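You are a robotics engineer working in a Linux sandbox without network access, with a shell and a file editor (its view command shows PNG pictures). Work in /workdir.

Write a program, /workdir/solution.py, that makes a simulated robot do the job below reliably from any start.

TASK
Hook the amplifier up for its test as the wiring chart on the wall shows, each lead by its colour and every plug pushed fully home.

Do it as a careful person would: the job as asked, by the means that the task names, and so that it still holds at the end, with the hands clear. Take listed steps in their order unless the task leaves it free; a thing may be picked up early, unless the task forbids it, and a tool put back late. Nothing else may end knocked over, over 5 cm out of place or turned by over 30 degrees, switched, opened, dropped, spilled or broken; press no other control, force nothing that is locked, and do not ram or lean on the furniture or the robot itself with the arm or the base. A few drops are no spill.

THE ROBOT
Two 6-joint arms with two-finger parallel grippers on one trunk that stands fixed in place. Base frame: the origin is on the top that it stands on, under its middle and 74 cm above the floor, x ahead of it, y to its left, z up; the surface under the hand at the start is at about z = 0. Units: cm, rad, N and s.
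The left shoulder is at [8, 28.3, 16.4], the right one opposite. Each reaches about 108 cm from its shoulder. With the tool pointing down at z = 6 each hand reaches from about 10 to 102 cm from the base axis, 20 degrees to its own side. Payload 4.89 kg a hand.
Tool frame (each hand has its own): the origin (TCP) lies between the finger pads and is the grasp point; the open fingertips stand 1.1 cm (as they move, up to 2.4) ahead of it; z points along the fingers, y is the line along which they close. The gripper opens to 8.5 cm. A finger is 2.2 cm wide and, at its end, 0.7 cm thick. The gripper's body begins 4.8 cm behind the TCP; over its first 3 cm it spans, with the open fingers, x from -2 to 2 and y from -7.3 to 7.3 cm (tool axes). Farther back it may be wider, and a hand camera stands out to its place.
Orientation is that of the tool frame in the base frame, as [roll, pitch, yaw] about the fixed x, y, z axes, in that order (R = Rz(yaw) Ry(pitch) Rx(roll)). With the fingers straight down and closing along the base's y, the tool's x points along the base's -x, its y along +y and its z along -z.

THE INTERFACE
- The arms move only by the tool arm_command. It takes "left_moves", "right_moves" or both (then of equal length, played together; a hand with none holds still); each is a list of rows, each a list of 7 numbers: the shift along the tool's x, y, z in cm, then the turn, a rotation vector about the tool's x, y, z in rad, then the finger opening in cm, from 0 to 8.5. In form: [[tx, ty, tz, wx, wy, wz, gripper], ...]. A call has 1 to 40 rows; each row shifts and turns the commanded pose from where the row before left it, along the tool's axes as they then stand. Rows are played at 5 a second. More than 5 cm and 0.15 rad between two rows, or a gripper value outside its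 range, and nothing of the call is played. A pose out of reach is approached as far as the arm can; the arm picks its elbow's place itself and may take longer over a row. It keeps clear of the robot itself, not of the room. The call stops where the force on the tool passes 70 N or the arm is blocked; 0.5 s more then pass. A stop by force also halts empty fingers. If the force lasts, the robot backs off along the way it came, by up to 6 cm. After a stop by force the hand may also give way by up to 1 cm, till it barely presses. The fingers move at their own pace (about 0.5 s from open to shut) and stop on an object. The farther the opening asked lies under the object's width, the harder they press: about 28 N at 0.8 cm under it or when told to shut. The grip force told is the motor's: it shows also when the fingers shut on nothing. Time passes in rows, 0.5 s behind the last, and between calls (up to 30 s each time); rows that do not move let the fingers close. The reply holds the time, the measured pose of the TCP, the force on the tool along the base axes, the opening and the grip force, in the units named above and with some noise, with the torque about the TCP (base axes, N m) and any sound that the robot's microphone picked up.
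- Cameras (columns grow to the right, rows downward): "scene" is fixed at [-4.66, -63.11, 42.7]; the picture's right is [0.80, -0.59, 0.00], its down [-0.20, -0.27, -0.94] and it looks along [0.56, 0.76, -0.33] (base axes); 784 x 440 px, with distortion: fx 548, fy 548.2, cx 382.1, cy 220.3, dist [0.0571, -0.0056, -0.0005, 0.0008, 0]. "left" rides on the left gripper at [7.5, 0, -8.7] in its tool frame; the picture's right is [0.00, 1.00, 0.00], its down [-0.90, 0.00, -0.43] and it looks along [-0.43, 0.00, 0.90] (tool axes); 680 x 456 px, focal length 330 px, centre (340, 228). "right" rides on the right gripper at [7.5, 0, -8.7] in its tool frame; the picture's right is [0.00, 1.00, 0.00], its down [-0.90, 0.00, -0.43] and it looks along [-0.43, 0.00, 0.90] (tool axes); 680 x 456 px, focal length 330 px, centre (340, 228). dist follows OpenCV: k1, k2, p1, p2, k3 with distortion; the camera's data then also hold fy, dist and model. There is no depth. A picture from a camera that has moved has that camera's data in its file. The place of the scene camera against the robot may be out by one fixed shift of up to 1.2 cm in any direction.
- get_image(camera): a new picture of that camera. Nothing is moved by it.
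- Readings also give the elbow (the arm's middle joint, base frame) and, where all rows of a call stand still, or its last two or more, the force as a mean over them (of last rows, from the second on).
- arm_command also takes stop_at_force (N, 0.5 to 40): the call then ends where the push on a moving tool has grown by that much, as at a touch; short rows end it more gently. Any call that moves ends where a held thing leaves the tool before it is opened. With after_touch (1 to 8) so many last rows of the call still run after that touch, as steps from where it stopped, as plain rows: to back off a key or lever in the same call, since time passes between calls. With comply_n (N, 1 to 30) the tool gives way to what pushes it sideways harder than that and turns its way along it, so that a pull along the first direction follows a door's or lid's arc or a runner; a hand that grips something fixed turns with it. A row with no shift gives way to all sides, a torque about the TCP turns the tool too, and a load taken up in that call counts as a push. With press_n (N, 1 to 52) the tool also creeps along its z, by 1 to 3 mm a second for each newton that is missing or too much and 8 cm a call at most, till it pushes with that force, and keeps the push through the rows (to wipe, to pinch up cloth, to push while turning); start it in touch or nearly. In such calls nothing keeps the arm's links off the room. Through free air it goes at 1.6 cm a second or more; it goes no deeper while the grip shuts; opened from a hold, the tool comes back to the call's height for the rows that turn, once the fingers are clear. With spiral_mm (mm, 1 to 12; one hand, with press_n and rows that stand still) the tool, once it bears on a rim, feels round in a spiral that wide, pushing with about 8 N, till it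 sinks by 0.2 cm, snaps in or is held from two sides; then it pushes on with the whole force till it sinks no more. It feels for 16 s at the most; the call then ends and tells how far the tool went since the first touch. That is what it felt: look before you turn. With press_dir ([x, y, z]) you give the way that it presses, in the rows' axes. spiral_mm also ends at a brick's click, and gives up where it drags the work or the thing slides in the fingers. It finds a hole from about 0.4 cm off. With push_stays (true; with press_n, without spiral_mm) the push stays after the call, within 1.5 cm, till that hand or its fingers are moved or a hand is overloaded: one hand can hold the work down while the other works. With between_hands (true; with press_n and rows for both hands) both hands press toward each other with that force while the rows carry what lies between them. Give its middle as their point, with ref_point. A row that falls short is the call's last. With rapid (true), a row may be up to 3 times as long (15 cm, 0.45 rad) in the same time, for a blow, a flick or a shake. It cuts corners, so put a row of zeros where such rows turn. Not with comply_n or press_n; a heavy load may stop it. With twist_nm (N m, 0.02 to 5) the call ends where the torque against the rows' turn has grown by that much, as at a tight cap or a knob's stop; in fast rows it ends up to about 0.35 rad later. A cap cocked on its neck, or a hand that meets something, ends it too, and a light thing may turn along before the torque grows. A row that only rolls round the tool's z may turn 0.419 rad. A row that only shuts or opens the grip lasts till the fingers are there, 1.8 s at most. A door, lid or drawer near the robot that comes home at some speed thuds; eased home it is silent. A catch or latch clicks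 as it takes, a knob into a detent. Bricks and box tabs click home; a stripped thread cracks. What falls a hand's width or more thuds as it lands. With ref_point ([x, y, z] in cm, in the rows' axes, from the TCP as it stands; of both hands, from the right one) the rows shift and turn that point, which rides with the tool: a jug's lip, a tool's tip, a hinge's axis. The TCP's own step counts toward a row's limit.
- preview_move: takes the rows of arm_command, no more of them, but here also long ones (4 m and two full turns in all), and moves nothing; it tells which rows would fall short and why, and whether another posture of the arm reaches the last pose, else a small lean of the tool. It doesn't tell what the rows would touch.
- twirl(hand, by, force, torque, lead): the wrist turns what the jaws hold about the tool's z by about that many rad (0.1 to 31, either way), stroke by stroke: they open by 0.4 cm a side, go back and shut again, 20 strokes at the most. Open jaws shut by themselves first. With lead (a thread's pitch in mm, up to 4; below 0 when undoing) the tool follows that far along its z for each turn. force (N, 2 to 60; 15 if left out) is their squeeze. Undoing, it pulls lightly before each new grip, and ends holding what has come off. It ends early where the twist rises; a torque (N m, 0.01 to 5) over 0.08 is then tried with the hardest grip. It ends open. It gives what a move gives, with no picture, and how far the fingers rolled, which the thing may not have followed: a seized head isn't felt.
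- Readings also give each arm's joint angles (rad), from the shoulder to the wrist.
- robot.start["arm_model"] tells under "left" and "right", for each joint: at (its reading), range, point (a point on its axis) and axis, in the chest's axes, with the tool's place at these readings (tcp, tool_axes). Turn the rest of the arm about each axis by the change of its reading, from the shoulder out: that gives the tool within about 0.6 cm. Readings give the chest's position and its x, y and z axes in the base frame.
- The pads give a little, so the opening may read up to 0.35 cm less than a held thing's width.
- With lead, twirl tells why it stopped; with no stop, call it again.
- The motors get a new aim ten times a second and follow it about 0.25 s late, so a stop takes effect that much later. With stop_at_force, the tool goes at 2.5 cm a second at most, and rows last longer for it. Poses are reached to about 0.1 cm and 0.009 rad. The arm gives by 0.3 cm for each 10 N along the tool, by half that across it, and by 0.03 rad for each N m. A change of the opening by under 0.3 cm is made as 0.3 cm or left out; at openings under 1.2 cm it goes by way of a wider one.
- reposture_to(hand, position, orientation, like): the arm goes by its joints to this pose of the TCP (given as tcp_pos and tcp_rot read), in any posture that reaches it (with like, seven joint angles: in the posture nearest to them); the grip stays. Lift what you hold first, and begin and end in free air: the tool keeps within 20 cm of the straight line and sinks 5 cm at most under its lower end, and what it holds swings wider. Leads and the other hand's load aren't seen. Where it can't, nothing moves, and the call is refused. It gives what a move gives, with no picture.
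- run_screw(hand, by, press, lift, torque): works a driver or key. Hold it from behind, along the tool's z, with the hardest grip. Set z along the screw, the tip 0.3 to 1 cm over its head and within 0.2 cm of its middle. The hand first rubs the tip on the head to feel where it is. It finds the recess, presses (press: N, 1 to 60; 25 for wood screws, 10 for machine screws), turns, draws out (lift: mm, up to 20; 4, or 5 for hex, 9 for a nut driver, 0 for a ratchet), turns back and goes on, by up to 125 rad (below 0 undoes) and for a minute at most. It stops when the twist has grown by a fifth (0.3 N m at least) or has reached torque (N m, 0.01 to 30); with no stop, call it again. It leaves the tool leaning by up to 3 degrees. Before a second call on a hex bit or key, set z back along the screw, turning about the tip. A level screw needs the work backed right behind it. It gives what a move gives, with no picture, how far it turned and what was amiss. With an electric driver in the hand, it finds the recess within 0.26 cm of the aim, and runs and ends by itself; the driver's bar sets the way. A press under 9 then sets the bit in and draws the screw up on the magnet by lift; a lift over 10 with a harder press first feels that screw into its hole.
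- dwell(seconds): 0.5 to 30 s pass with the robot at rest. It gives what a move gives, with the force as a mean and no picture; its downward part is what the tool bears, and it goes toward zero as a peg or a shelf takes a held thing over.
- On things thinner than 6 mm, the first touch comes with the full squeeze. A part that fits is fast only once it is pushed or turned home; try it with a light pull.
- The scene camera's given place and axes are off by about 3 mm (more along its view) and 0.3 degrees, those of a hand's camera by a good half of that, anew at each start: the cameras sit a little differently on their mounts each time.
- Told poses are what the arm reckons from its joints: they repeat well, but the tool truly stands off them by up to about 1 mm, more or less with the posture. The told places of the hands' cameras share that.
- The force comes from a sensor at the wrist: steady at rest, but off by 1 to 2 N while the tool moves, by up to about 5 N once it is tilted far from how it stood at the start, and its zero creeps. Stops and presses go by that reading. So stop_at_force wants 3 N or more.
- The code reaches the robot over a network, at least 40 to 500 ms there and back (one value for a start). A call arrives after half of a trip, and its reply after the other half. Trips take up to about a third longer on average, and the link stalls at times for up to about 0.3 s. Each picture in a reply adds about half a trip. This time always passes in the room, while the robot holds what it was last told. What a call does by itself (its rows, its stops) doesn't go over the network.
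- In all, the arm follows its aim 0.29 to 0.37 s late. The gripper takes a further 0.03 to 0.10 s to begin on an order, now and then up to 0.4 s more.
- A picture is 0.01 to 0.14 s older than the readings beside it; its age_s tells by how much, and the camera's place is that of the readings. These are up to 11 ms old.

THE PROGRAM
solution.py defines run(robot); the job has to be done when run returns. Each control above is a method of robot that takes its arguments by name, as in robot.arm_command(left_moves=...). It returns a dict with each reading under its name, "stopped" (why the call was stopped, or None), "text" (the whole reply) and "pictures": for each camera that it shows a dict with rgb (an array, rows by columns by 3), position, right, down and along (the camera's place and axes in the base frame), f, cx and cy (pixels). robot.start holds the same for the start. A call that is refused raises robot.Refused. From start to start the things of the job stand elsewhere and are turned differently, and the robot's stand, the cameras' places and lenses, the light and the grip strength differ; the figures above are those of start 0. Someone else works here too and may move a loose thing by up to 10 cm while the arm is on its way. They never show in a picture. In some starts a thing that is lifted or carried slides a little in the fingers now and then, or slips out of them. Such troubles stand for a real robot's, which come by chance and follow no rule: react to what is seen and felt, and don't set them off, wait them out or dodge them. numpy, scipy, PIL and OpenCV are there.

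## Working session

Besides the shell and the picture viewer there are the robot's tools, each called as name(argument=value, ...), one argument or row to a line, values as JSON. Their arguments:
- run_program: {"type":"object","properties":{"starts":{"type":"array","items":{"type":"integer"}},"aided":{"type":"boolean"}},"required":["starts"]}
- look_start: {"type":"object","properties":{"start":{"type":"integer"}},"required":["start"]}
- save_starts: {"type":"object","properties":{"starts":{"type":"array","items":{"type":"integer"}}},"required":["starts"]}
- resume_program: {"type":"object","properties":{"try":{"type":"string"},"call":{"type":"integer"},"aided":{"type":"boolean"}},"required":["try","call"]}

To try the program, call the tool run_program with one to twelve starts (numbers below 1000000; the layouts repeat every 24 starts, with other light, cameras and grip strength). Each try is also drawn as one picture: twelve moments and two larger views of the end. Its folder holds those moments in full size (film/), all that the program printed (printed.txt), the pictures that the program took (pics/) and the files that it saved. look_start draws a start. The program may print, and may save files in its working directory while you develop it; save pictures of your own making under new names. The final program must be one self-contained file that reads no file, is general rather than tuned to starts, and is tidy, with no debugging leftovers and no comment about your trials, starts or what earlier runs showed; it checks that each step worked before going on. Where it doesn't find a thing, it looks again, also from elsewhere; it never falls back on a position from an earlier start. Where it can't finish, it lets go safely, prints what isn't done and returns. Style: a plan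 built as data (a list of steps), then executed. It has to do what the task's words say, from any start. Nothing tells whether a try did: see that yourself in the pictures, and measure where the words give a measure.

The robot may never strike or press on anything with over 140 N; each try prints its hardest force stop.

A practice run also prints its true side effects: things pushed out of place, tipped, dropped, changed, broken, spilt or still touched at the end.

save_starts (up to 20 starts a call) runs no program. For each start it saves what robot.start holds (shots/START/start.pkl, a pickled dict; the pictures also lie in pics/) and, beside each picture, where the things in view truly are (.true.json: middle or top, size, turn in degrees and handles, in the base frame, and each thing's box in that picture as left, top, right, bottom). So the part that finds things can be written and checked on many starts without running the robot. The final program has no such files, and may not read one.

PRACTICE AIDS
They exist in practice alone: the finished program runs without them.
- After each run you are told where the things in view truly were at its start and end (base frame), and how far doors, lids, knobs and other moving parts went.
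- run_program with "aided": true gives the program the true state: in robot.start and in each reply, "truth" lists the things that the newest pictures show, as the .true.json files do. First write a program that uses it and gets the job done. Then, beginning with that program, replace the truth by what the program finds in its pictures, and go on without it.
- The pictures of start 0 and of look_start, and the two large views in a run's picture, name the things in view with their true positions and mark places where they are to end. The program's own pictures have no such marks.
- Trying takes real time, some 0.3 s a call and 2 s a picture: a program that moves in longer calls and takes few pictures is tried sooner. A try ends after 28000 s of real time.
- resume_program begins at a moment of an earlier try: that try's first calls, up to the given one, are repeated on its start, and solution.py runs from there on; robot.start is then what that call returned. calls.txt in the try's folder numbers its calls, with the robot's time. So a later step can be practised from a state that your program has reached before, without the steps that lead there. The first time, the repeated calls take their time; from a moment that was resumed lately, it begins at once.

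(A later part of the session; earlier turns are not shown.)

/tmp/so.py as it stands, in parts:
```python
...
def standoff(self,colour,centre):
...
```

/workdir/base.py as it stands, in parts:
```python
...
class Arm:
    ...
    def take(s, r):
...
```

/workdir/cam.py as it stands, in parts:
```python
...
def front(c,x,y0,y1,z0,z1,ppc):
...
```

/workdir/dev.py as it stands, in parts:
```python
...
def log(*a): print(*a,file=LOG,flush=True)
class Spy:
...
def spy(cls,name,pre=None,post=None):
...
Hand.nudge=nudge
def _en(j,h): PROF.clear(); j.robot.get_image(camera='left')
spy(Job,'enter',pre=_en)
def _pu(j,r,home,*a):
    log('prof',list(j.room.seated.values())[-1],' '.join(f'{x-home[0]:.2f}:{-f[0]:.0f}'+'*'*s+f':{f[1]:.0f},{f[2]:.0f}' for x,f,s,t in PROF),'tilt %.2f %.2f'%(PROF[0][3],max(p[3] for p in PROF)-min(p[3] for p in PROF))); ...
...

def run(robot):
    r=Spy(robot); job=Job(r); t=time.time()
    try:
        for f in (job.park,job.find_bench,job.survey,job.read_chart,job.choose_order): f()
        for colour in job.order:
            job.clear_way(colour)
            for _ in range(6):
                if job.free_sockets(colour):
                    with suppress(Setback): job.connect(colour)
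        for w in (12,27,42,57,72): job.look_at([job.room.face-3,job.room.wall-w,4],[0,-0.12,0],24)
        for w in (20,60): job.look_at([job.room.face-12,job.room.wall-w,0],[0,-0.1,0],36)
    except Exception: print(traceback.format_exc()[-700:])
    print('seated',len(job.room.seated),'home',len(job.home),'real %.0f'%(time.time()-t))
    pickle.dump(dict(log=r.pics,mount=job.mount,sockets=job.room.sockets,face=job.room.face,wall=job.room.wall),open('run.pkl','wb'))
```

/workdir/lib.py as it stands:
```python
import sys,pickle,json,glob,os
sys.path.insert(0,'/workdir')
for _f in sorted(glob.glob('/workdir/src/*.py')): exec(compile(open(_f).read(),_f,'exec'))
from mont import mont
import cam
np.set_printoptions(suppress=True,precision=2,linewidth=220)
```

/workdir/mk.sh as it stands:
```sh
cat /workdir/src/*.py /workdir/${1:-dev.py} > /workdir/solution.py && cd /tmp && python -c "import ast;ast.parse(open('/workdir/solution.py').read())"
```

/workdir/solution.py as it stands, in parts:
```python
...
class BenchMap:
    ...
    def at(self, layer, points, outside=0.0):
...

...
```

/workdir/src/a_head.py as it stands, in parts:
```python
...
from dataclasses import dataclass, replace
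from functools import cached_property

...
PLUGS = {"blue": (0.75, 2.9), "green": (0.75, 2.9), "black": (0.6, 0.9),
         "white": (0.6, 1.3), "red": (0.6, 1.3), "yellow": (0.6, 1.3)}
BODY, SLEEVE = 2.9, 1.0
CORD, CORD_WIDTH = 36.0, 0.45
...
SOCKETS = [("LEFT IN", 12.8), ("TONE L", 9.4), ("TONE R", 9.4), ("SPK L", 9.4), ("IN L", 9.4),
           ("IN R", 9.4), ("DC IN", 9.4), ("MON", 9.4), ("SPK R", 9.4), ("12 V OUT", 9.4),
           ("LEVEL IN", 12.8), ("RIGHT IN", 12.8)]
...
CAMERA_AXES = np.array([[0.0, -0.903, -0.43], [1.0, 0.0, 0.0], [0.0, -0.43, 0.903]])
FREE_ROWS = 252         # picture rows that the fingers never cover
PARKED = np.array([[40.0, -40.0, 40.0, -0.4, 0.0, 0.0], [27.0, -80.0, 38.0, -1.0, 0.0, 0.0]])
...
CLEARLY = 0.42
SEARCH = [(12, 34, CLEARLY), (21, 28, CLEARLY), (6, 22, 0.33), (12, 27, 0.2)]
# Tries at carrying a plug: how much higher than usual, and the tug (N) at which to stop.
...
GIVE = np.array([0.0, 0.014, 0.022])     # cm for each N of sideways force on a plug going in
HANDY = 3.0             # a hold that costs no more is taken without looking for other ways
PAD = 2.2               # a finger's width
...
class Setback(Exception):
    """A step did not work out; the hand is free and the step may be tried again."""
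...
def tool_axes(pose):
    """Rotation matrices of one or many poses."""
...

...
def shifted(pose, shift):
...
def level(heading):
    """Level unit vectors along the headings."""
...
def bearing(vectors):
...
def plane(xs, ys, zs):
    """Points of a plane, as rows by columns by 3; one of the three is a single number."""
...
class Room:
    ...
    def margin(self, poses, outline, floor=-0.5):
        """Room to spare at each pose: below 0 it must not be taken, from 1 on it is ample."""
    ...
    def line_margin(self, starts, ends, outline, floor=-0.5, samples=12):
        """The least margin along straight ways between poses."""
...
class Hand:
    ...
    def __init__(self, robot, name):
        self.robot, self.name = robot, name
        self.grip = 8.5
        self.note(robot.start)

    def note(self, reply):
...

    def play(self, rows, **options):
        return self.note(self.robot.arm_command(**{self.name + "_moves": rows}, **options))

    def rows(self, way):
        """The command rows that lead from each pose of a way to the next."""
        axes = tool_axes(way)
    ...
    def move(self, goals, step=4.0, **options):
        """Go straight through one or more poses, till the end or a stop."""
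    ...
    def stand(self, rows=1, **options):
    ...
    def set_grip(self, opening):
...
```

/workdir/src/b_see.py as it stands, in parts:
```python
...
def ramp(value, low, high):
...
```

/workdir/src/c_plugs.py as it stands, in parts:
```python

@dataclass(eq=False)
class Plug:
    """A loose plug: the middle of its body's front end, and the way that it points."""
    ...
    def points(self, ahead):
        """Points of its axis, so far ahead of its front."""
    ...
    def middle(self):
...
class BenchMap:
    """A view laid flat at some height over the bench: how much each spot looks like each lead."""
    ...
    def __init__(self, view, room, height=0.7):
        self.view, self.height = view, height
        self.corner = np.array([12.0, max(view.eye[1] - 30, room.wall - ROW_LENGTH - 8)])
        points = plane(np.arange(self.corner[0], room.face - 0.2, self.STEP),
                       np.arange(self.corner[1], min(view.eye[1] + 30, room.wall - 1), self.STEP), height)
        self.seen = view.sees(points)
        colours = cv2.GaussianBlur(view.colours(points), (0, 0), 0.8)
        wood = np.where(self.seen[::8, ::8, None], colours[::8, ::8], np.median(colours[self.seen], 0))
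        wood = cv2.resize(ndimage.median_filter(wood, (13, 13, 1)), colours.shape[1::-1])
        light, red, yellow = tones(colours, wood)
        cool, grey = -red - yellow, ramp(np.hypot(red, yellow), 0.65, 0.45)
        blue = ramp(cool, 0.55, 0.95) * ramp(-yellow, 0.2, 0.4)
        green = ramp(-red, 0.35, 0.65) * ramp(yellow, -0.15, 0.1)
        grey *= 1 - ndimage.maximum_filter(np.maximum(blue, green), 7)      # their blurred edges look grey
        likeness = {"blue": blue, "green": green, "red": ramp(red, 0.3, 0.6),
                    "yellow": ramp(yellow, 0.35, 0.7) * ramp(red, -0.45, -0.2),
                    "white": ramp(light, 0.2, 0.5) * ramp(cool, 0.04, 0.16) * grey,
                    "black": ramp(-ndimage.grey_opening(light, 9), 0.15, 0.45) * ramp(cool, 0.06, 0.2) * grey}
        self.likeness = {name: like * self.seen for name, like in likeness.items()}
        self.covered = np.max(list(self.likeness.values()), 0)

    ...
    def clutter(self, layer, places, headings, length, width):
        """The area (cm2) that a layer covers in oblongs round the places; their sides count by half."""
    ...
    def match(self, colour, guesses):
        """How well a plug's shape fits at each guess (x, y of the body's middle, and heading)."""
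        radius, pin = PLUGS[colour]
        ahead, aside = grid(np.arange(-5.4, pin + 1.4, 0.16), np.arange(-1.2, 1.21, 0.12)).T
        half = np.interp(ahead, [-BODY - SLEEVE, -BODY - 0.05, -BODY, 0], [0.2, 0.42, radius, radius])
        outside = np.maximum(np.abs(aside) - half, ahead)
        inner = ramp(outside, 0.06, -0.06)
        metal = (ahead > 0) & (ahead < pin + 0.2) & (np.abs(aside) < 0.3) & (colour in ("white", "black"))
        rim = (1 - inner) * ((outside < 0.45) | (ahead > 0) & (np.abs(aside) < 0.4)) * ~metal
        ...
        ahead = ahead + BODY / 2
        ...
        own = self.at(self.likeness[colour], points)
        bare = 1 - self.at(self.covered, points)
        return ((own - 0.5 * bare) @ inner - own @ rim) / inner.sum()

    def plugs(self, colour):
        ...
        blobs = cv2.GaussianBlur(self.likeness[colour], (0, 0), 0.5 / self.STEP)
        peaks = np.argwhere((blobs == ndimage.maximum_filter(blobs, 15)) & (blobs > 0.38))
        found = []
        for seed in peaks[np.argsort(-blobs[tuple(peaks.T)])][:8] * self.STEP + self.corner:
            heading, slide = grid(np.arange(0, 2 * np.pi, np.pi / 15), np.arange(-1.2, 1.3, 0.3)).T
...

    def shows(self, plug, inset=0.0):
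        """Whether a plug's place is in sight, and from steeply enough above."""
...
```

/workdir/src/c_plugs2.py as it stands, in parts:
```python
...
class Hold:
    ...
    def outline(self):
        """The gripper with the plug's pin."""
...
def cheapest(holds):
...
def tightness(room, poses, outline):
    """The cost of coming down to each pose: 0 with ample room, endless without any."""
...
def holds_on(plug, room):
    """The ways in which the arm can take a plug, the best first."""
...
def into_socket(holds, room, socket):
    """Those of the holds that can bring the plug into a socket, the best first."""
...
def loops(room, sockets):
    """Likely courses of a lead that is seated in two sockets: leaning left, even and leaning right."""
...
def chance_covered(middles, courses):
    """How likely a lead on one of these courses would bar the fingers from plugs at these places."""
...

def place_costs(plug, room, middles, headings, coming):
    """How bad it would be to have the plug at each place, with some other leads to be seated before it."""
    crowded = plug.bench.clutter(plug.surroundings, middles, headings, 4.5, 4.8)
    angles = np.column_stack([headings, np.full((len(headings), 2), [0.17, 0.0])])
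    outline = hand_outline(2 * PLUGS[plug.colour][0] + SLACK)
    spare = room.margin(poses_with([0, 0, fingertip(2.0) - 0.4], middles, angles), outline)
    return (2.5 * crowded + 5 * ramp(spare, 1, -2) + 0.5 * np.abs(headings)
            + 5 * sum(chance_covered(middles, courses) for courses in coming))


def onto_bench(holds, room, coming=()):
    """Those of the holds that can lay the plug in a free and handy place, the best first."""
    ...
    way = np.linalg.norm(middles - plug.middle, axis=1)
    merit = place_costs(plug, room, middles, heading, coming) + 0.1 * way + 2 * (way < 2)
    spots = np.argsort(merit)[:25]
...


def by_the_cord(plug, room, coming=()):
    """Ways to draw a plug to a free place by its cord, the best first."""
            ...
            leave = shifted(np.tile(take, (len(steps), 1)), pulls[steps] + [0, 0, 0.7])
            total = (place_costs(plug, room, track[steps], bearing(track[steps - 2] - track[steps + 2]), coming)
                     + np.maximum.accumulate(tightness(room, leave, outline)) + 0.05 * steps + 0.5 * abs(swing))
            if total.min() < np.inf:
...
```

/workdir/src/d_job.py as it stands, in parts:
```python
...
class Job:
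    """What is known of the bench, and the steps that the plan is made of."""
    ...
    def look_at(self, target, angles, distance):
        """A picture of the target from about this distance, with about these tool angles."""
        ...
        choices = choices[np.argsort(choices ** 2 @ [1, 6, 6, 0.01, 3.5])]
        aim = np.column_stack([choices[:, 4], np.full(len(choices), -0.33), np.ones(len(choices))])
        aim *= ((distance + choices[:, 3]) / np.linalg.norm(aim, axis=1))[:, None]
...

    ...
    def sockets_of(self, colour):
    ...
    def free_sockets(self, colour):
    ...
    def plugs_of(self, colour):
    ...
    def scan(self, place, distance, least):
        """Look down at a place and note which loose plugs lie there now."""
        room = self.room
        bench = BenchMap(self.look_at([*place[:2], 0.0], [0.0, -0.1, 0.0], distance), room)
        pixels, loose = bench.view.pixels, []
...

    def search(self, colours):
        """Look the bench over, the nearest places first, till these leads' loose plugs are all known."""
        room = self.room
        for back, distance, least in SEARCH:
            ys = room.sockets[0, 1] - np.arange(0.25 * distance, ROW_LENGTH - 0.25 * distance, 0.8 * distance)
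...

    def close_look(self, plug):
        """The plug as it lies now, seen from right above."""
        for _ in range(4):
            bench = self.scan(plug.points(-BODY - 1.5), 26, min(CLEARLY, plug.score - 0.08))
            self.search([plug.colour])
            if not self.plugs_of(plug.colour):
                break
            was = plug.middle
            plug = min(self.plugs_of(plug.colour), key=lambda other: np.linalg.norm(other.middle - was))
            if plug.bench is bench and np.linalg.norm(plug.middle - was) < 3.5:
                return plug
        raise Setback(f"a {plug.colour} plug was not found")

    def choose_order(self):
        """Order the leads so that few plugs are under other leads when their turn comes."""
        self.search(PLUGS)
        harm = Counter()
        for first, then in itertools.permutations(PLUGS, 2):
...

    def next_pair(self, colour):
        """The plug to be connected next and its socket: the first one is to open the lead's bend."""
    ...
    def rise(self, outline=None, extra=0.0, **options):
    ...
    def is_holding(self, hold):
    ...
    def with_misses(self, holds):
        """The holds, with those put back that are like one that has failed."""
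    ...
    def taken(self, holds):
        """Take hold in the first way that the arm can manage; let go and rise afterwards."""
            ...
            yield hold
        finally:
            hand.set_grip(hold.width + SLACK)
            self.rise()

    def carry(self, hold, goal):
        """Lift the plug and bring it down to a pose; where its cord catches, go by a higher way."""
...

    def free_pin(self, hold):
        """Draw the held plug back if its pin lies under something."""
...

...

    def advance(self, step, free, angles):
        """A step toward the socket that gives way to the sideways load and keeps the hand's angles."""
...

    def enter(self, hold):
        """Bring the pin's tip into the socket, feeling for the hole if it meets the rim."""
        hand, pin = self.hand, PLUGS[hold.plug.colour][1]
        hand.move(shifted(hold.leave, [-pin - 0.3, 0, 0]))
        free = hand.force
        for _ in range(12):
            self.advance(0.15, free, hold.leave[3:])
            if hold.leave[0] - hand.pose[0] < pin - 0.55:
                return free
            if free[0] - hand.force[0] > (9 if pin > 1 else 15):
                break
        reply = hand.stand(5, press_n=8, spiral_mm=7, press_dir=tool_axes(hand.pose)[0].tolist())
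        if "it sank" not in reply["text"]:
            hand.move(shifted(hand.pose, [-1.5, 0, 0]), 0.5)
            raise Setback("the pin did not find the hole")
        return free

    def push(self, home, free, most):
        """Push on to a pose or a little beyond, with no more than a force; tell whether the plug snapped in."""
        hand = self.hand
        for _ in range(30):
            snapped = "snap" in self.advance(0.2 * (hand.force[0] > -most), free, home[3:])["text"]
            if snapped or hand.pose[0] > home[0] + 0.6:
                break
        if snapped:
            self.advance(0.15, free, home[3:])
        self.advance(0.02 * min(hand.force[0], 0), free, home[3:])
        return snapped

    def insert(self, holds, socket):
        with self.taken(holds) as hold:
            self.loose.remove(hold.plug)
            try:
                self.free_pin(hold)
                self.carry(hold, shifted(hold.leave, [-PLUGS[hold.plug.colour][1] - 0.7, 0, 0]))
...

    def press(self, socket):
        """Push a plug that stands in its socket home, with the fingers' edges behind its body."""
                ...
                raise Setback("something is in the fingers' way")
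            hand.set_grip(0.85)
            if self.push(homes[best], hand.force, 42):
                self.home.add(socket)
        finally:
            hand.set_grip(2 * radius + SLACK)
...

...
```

View /workdir/v/t.png

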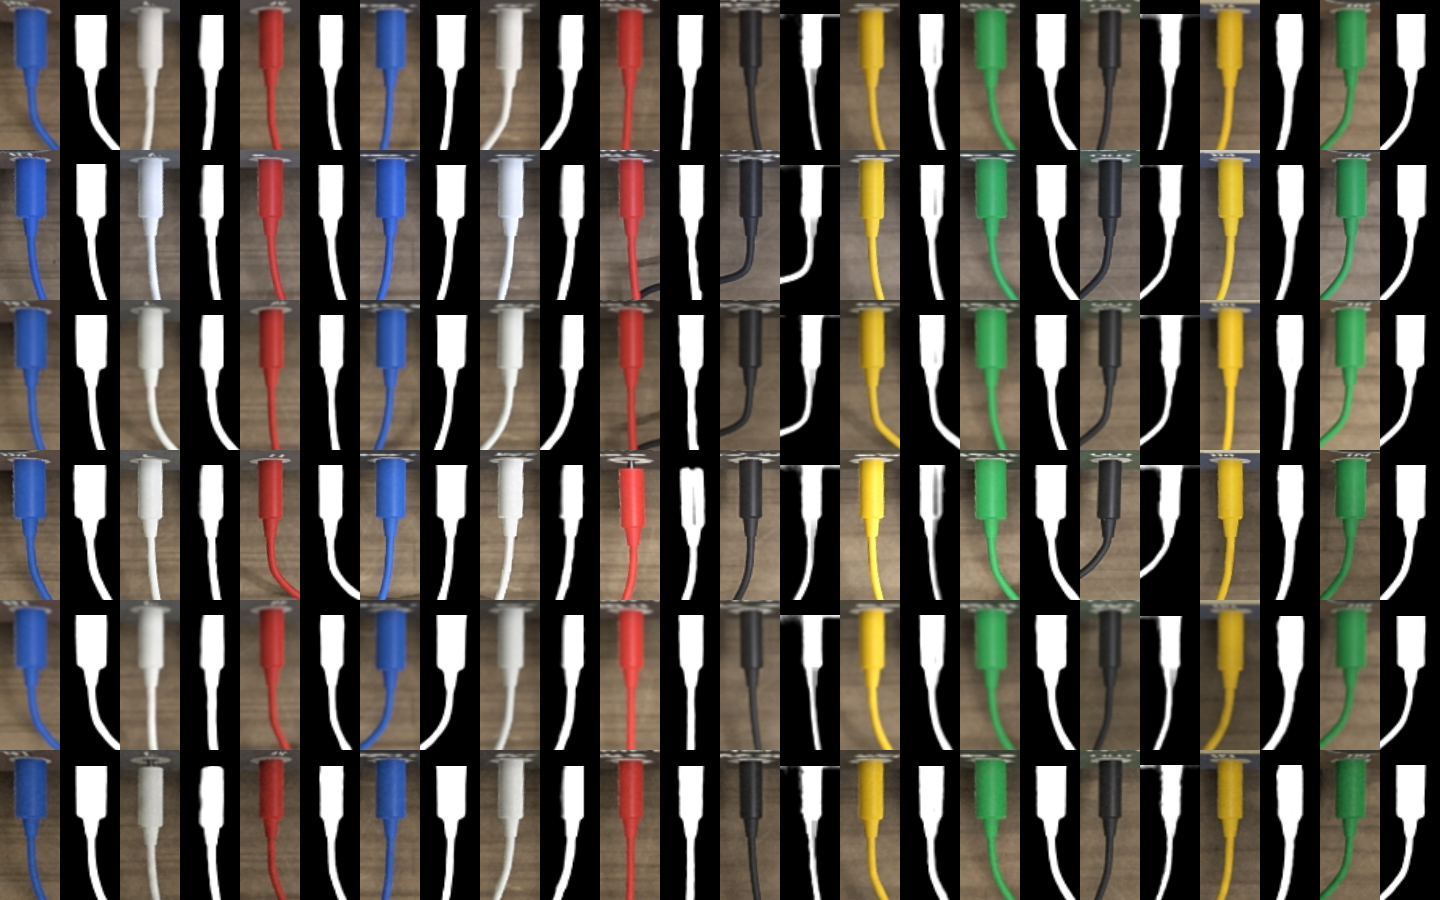

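```bash
cd /workdir; python - <<'EOF'
def sub(path,*pairs):
    s=open(path).read()
    for a,b in pairs:
        assert s.count(a)==1,(path,a,s.count(a))
        s=s.replace(a,b)
    open(path,'w').write(s)
def between(path,a,b):
    s=open(path).read(); i=s.index(a); return s[i:s.index(b,i)] if b else s[i:]
A,C,H,J=[f'/workdir/src/{n}.py' for n in ('a_head','c_plugs','c_plugs2','d_job')]
sub(A,("SEARCH = [(12, 34, CLEARLY), (21, 28, CLEARLY), (6, 22, 0.33), (12, 27, 0.2)]","SEARCH = [(13, 34, CLEARLY), (22, 28, CLEARLY), (6, 24, 0.33), (13, 30, 0.2)]"),
 ("FREE_ROWS = 252 ","FROM_ABOVE = np.array([0.0, -0.18, 0.0])    # tool angles at which the free rows look straight down\nFREE_ROWS = 252 "),
 ("        self.grip = 8.5\n","        self.grip = 8.5         # the opening asked for\n        self.snaps = 0          # how many have been heard\n"),
 ('''    def play(self, rows, **options):
        return self.note(self.robot.arm_command(**{self.name + "_moves": rows}, **options))
''','''    def play(self, rows, **options):
        reply = self.robot.arm_command(**{self.name + "_moves": rows}, **options)
        self.snaps += any(line.startswith("heard") and "snap" in line for line in reply["text"].splitlines())
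        return self.note(reply)
'''))
sub(C,("ramp(red, -0.45, -0.2)","ramp(red, -0.6, -0.35)"),
 ("(blobs > 0.38))","(blobs > 0.3))"),
 ("[:8] * self.STEP","[:10] * self.STEP"),
 ('''        bare = 1 - self.at(self.covered, points)
        return ((own - 0.5 * bare) @ inner - own @ rim) / inner.sum()
''','''        covered = self.at(self.covered, points)
        return ((0.7 * own + 0.8 * covered - 0.5) @ inner - own @ rim) / inner.sum()
'''),
 ('''    def shows(self''','''    def standoff(self, colour, socket):
        """How far a plug stands off its socket, told by its shoulder; None if no plug is seen there."""
        radius, pin = PLUGS[colour]
        xs, gaps = np.arange(-BODY - pin - 2.5, -0.9, 0.04), np.arange(-0.4, pin, 0.04)
        widths = 0.05 * self.at(self.likeness[colour], socket + plane(xs, np.arange(-1.1, 1.11, 0.05), 0.0)).sum(1)
        ahead = xs + gaps[:, None]
        used = (ahead > -BODY - SLEEVE - 0.7) & (ahead < -0.9)
        excess = widths - 2 * profile(ahead, radius)
        excess -= np.clip(np.average(excess, 1, used), -0.15, 0.25)[:, None]
        misfit = np.average(np.abs(excess), 1, used)
        return gaps[np.argmin(misfit)] if misfit.min() < 0.15 else None

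    def shows(self'''),
 ('''        half = np.interp(ahead, [-BODY - SLEEVE, -BODY - 0.05, -BODY, 0], [0.2, 0.42, radius, radius])
        outside = np.maximum(np.abs(aside) - half, ahead)
''','''        outside = np.maximum(np.abs(aside) - profile(ahead, radius), ahead)
'''),
 ('''@dataclass(eq=False)
class Plug:''','''def profile(ahead, radius):
    """The radius of a plug's body, sleeve and cord, so far ahead of its front."""
    return np.interp(ahead + BODY, [-SLEEVE - 0.1, -SLEEVE + 0.1, -0.07, 0.07], [CORD_WIDTH / 2, 0.3, 0.42, radius])


@dataclass(eq=False)
class Plug:'''))
sub(H,('''def place_costs(plug, room, middles, headings, coming):
    """How bad it would be to have the plug at each place, with some other leads to be seated before it."""
    crowded = plug.bench.clutter(plug.surroundings, middles, headings, 4.5, 4.8)
''','''def place_costs(plug, room, middles, headings):
    """How awkward it would be to take the plug from each of these places."""
    crowded = plug.bench.clutter(plug.surroundings, middles, headings, 4.5, 5.4)
'''),
 ('''    return (2.5 * crowded + 5 * ramp(spare, 1, -2) + 0.5 * np.abs(headings)
            + 5 * sum(chance_covered(middles, courses) for courses in coming))
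''','''    return 2.0 * crowded + 5 * ramp(spare, 1, -2) + 0.5 * np.abs(headings)
'''),
 ("def onto_bench(holds, room, coming=()):","def onto_bench(holds, room, unwelcome):"),
 ("merit = place_costs(plug, room, middles, heading, coming) + 0.1 * way + 2 * (way < 2)","merit = place_costs(plug, room, middles, heading) + unwelcome(middles) + 0.1 * way + 2 * (way < 2)"),
 ("def by_the_cord(plug, room, coming=()):","def by_the_cord(plug, room, unwelcome):"),
 ('''bearing(track[steps - 2] - track[steps + 2]), coming)
                     + np.maximum.accumulate(tightness(room, leave, outline)) + 0.05 * steps + 0.5 * abs(swing))''','''bearing(track[steps - 2] - track[steps + 2]))
                     + np.maximum.accumulate(tightness(room, leave, outline))
                     + unwelcome(track[steps]) + 0.05 * steps + 1.0 * abs(swing))'''))
sub(J,("np.full(len(choices), -0.33)","np.full(len(choices), -0.27)"),
 ("[*place[:2], 0.0], [0.0, -0.1, 0.0], distance)","[*place[:2], 0.0], FROM_ABOVE, distance)"),
 ("def search(self, colours):","def search(self, colours, rounds=SEARCH):"),
 ("for back, distance, least in SEARCH:","for back, distance, least in rounds:"),
 (between(J,"    def close_look(","    def choose_order("),'''    def close_look(self, plug):
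        """The plug as it lies now, seen from right above."""
        for _ in range(3):
            was = plug.middle
            bench = self.scan(plug.points(-BODY - 1.0), 26, min(CLEARLY, max(plug.score - 0.1, 0.15)))
            shown = [other for other in self.plugs_of(plug.colour) if other.bench is bench]
            if not shown:
                break
            plug = min(shown, key=lambda other: np.linalg.norm(other.middle - was))
            if np.linalg.norm(plug.middle - was) < 3.5:
                return plug
        self.loose = [other for other in self.loose if other.colour != plug.colour]
        raise Setback(f"a {plug.colour} plug is not where it was")

'''),
 ("        self.search(PLUGS)\n        harm","        self.search(PLUGS, SEARCH[:2])\n        harm"),
 (between(J,"    def free_pin(","    def advance("),'''    def draw_out(self, hold):
        """Draw the held plug back if its front lies under something."""
        plug, length = hold.plug, PLUGS[hold.plug.colour][1] + 0.8
        if plug.bench.clutter(plug.surroundings, plug.points(length / 2 - 0.8), plug.heading, length, 1.4) > 0.15:
            back = shifted(self.hand.pose, [0, 0, 0.2] - (length + 0.5) * level(plug.heading))
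            if self.room.line_margin(self.hand.pose, back, hold.outline())[0] > 0:
                self.hand.move(back, 0.5, stop_at_force=6)

    def put_back(self, hold):
        """Lay the held plug down where it came from, or failing that as near the bench as it gets."""
        try:
            self.carry(hold, shifted(hold.take, [0, 0, 0.2]))
        except Setback:
            down = shifted(self.hand.pose, np.outer(np.linspace(0, 1, 20), [0, 0, hold.take[2] + 0.5 - self.hand.pose[2]]))
            clear = np.minimum.accumulate(self.room.margin(down, hold.outline())) > 0
            if self.is_holding(hold) and clear.any():
                self.hand.move(down[clear][-1], 1.0, stop_at_force=6)

    @contextmanager
    def lifted(self, holds):
        """Take a plug in order to carry it, and put it back if that comes to nothing."""
        with self.taken(holds) as hold:
            try:
                self.draw_out(hold)
                yield hold
            except Setback:
                if self.is_holding(hold):
                    self.put_back(hold)
                raise

    def move_aside(self, holds):
        """Bring a plug to another place on the bench, and expect it there."""
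        if holds[0].front is None:
            with self.taken([hold for hold in holds if hold.front is None]) as hold:
                self.hand.move([shifted(hold.take, [0, 0, 0.7]), hold.leave], 0.5, stop_at_force=8)
        else:
            with self.lifted([hold for hold in holds if hold.front is not None]) as hold:
                self.carry(hold, hold.leave)
        hold.plug.front = hold.plug.front + (hold.leave - hold.take)[:3] * [1, 1, 0]

'''),
 (between(J,"    def enter(","    def press("),'''    def enter(self, hold):
        """Bring the pin into the socket under a light push, feeling round for the hole."""
        hand = self.hand
        reply = hand.stand(5, press_n=8, spiral_mm=7, press_dir=tool_axes(hand.pose)[0].tolist())
        if not any(word in reply["text"] for word in ("it sank", "snap")) or not self.is_holding(hold):
            hand.move(shifted(hand.pose, [-PLUGS[hold.plug.colour][1] - 0.7, 0, 0]), 0.5)
            raise Setback("the pin did not find the hole")

    def push(self, home, free, most, snaps):
        """Push on to a pose, or a little beyond, till one more snap is heard; tell where and how hard it ended."""
        hand = self.hand
        for _ in range(30):
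            heard = hand.snaps > snaps
            self.advance(0.2 * (free[0] - hand.force[0] < most), free, home[3:])
            if heard or hand.pose[0] > home[0] + 0.6:
                break
        beyond, force = hand.pose[0] - home[0], free[0] - hand.force[0]
        self.advance(-0.02 * max(force, 0), free, home[3:])
        return beyond, force

    def insert(self, holds, socket):
        """Take a plug, bring it to the socket and push it in as far as the grip allows."""
        hand = self.hand
        with self.lifted(holds) as hold:
            self.carry(hold, shifted(hold.leave, [-PLUGS[hold.plug.colour][1] - 0.7, 0, 0]))
            free, snaps = hand.force, hand.snaps
            self.enter(hold)
            self.loose.remove(hold.plug)
            self.room.seated[socket] = hold.plug.colour
            self.push(hold.leave, free, 32, snaps)
            if hand.snaps > snaps:
                self.home.add(socket)

'''),
 (between(J,"            hand.set_grip(0.85)","        finally:"),'''            hand.set_grip(0.85)
            snaps = hand.snaps
            beyond, force = self.push(homes[best], hand.force, 42, snaps)
'''),
 (between(J,"    # Leads",None),'''        if hand.snaps == snaps and beyond < -0.12:
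            raise Setback(f"the plug sticks in {SOCKETS[socket][0]}")
        if hand.snaps > snaps or force > 20:
            self.home.add(socket)
        else:
            del room.seated[socket]

    # Leads

    def unwelcome(self, plug, first, middles):
        """The cost of places where a plug would have crossed its partner, or be covered by the leads that go first."""
        cost = 5 * sum(chance_covered(middles, loops(self.room, self.sockets_of(colour))) for colour in first)
        for partner in self.plugs_of(plug.colour):
            if partner is not plug:
                side = np.sign(plug.middle[1] - partner.middle[1])
                cost = cost + 8 * ramp(side * (middles[:, 1] - partner.middle[1]), 3.2, 0.5)
        return cost

    def clear_way(self, colour):
        """Lay aside the loose plugs over which this lead would come to lie."""
        self.loose = []
        self.search(PLUGS, SEARCH[:1])
        courses = loops(self.room, self.sockets_of(colour))
        for plug in [plug for plug in self.loose if plug.colour != colour]:
            if chance_covered(plug.middle, courses) > 0.55:
                with suppress(Setback):
                    plug = self.close_look(plug)
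                    first = {colour, *filter(self.free_sockets, self.order[:self.order.index(plug.colour)])}
                    unwelcome = partial(self.unwelcome, plug, first)
                    holds = onto_bench(holds_on(plug, self.room), self.room, unwelcome)
                    if holds and holds[0].cost < min(unwelcome(plug.middle[None])[0], 5):
                        self.move_aside(holds)

    def connect(self, colour):
        """Bring a lead's loose plugs into their sockets, each first to a handier place if need be."""
        room, moves = self.room, 0
        for _ in range(10):
            if not self.free_sockets(colour):
                return
            plug, socket = self.next_pair(colour)
            plug = self.close_look(plug)
            holds = self.with_misses(holds_on(plug, room))
            direct = into_socket(holds, room, socket)
            cost = direct[0].cost - moves if direct else np.inf
            aside = []
            if cost > HANDY:
                unwelcome = partial(self.unwelcome, plug, [])
                aside = cheapest(onto_bench(holds, room, unwelcome) + self.with_misses(by_the_cord(plug, room, unwelcome)))
            if aside and aside[0].cost < cost + 1:
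                self.move_aside(aside)
                moves += 1
            elif direct:
                self.insert(direct, socket)
                self.press(socket)
                moves = 0
            else:
                break
        raise Setback(f"a {colour} plug is out of reach")

    def inspect(self):
        """See from above which sockets have their plugs, and which of these are fully home."""
        room, bench = self.room, None
        for socket, centre in enumerate(room.sockets):
            if bench is None or abs(bench.view.eye[1] - centre[1]) > 8:
                bench = BenchMap(self.look_at(centre - [3, 5, 0], FROM_ABOVE, 24), room, centre[2])
            gap = bench.standoff(self.chart[socket], centre)
            if gap is not None:
                room.seated[socket] = self.chart[socket]
            if gap is None or gap > 0.16:
                self.home.discard(socket)

    def plan(self):
        """The steps for what is left to do."""
        steps = [("press", socket) for socket in self.room.seated if socket not in self.home]
        for colour in filter(self.free_sockets, self.order):
            steps += [("clear_way", colour), ("connect", colour)]
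        return steps + [("inspect",)]

    def execute(self, steps, needed=False):
        """Carry the steps out, each with several tries; tell whether all worked."""
        worked = True
        for name, *arguments in steps:
            for _ in range(TRIES):
                try:
                    getattr(self, name)(*arguments)
                    break
                except (Setback, self.robot.Refused) as setback:
                    print(name, *arguments, "-", setback)
            else:
                worked = False
                if needed:
                    break
        return worked


def run(robot):
    job = Job(robot)
    if not job.execute([("park",), ("find_bench",), ("survey",), ("read_chart",), ("choose_order",)], needed=True):
        print("Not done: no lead is connected.")
        return
    for _ in range(ROUNDS):
        job.execute(job.plan())
        undone = [name for socket, (name, _) in enumerate(SOCKETS) if socket not in job.home]
        if not undone:
            print("All six leads are connected and every plug is home.")
            return
    print("Not done: no plug is fully home in", ", ".join(undone))
'''))
s=open(J).read().replace("            self.rise()\n\n        if hand.snaps","            self.rise()\n        if hand.snaps"); open(J,'w').write(s)
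sub(A,("from functools import cached_property","from functools import cached_property, partial"),("HANDY = 3.0 ","TRIES, ROUNDS = 5, 4    # of each step, and of the whole plan\nHANDY = 3.0 "))
D='/workdir/dev.py'
sub(D,(between(D,"def _en(","def _pu("),"def _en(j,h): PROF.clear()\nspy(Job,'enter',pre=_en)\n"),
 (between(D,"def run(robot)",None),'''spy(Job,'inspect',post=lambda j,r:log('note inspect missing',[i for i in range(12) if i not in j.home]))
spy(BenchMap,'standoff',post=lambda b,r,c,s:log('gap',c,r))
spy(Job,'close_look'); spy(Job,'carry')
JOB=[]; spy(Job,'park',pre=lambda j:JOB.append(j))
_run=run
def run(robot):
    r=Spy(robot); t=time.time()
    try: _run(r)
    except Exception: print(traceback.format_exc()[-700:])
    job=JOB[0]
    if job.room.sockets is not None:
      with suppress(Setback):
        for w in (20,60): job.look_at([job.room.face-11,job.room.wall-w,0],FROM_ABOVE,36)
    print('real %.0f'%(time.time()-t))
    pickle.dump(dict(log=r.pics,mount=job.mount,sockets=job.room.sockets,face=job.room.face,wall=job.room.wall),open('run.pkl','wb'))
'''))
EOF
grep -h heard runs/011_start0/log.txt | head -2 | cut -c1-200; python /tmp/pl.py | tail -8; python look.py 011_start7:572,665 011_start13:430,452 -d; sh mk.sh
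```

```text
  [94] t=110 (2) n=1  [45.14 -3.98  5.99] F [-9.3, 4.5, 0.8] o 1.19  heard: snap
  [123] t=144 (1) n=1  [45.16 13.03  5.91] F [-17.8, 5.4, 2.4] o 1.19  heard: snap
off runs/008_start8/data.pkl yellow [ 0.05 -0.05 -0.15  0.74  0.13  7.  ] [ 34.38 -15.37   0.6 ] [ 36.05 -17.1   25.56]
0.5139961242675781
green 6 mean [-0.03 -0.12  0.06  0.83  0.01 24.  ] sd [0.04 0.03 0.55 0.03 0.01 1.  ] min score 0.7697727019798374 FP []
yellow 17 mean [-0.13  0.07 -0.21  0.77  0.01 16.71] sd [0.1  0.13 0.38 0.04 0.03 8.01] min score 0.6778443457912553 FP [(0.15, '008_start19', array([ 36.7, -15.3,   0.6])), (0.13, '008_start3', array([ 36.1, -11. ,   0.6])), (0.12, '008_start19', array([ 37.6, -15.2,   0.6])), (0.11, '008_start3', array([34.2, -9.9,  0.6]))]
red 35 mean [-0.07  0.05 -0.07  0.8   0.03 18.74] sd [0.12 0.11 0.54 0.03 0.13 5.55] min score 0.7246157776245837 FP [(0.17, '008_start3', array([35.7, 10.6,  0.6])), (0.17, '008_start3', array([37.9, 14.1,  0.6])), (0.16, '008_start3', array([35.8, 15.6,  0.6])), (0.13, '008_start3', array([35.8, 10.7,  0.6]))]
black 40 mean [-0.04  0.02 -0.05  0.77  0.   22.8 ] sd [0.15 0.11 0.89 0.03 0.   3.91] min score 0.7180804309117614 FP [(0.19, '008_start3', array([35. , 28.4,  0.6])), (0.18, '008_start13', array([29.3, 24.9,  0.6])), (0.17, '008_start3', array([35.2, 28.4,  0.6])), (0.16, '008_start19', array([35.1, 42.1,  0.6]))]
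blue 36 mean [-0.02  0.02 -0.26  0.83  0.04 19.  ] sd [0.17 0.11 0.47 0.03 0.11 7.75] min score 0.7403962544219073 FP [(0.12, '008_start8', array([34.7, 32.9,  0.8]))]
white 22 mean [-0.05  0.01  0.26  0.82  0.03 19.64] sd [0.1  0.1  0.63 0.02 0.01 5.9 ] min score 0.7450895649484991 FP [(0.23, '008_start3', array([34.6, 28.2,  0.6])), (0.19, '007_start0', array([34.8, 28.4,  0.6])), (0.13, '007_start0', array([34.7, 44.2,  0.6]))]
572 blue [41.09 51.67] -28 0.84 True
572 blue [38.83 47.49] -28 0.83 True
572 white [31.81 54.71] 2 0.62 True
572 white [32.61 59.14] -13 0.13 True
572 red [40.12 31.39] 12 0.50 False
665 white [31.68 59.53] 2 0.81 True
665 white [32.01 52.44] -6 0.51 True
665 red [38.96 30.74] 4 0.41 False
665 red [31.9  30.08] -13 0.19 False
430 blue [42.01 39.71] -2 0.54 False
430 blue [35.32 39.39] -21 0.16 False
430 green [41.94 12.49] 3 0.50 False
430 black [42.08  3.66] -11 0.36 False
430 black [42.97 23.37] -2 0.35 False
430 black [31.25 28.17] 91 0.31 True
430 black [31.89 18.75] 112 0.23 True
430 white [42.07 34.42] -1 0.62 False
430 white [36.56 34.19] -13 0.25 True
430 red [32.02 16.64] -87 0.57 True
430 red [42.04 48.26] 11 0.46 False
430 red [31.52 30.91] 92 0.21 True
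430 red [35.61 40.47] 73 0.17 False
430 red [34.26 32.94] 58 0.17 True
430 red [36.84 46.82] 73 0.15 False
452 blue [42.08 39.76] -1 0.56 False
452 blue [35.37 39.4 ] -21 0.16 False
452 green [42.23 12.48] 2 0.53 False
452 black [42.29 23.38] -2 0.48 False
452 black [31.3  15.36] -53 0.34 True
452 black [42.09  3.77] -11 0.33 False
452 black [29.57 28.58] 71 0.13 True
452 white [42.14 34.43] -1 0.66 False
452 white [36.33 34.26] -13 0.24 True
452 red [30.51 15.64] -43 0.72 True
452 red [42.19 48.25] 11 0.49 False
452 red [29.36 28.97] 70 0.37 True
452 red [34.55 33.02] -88 0.20 True
452 red [35.2  44.32] 83 0.17 False
452 red [34.51 32.52] 60 0.16 True
```

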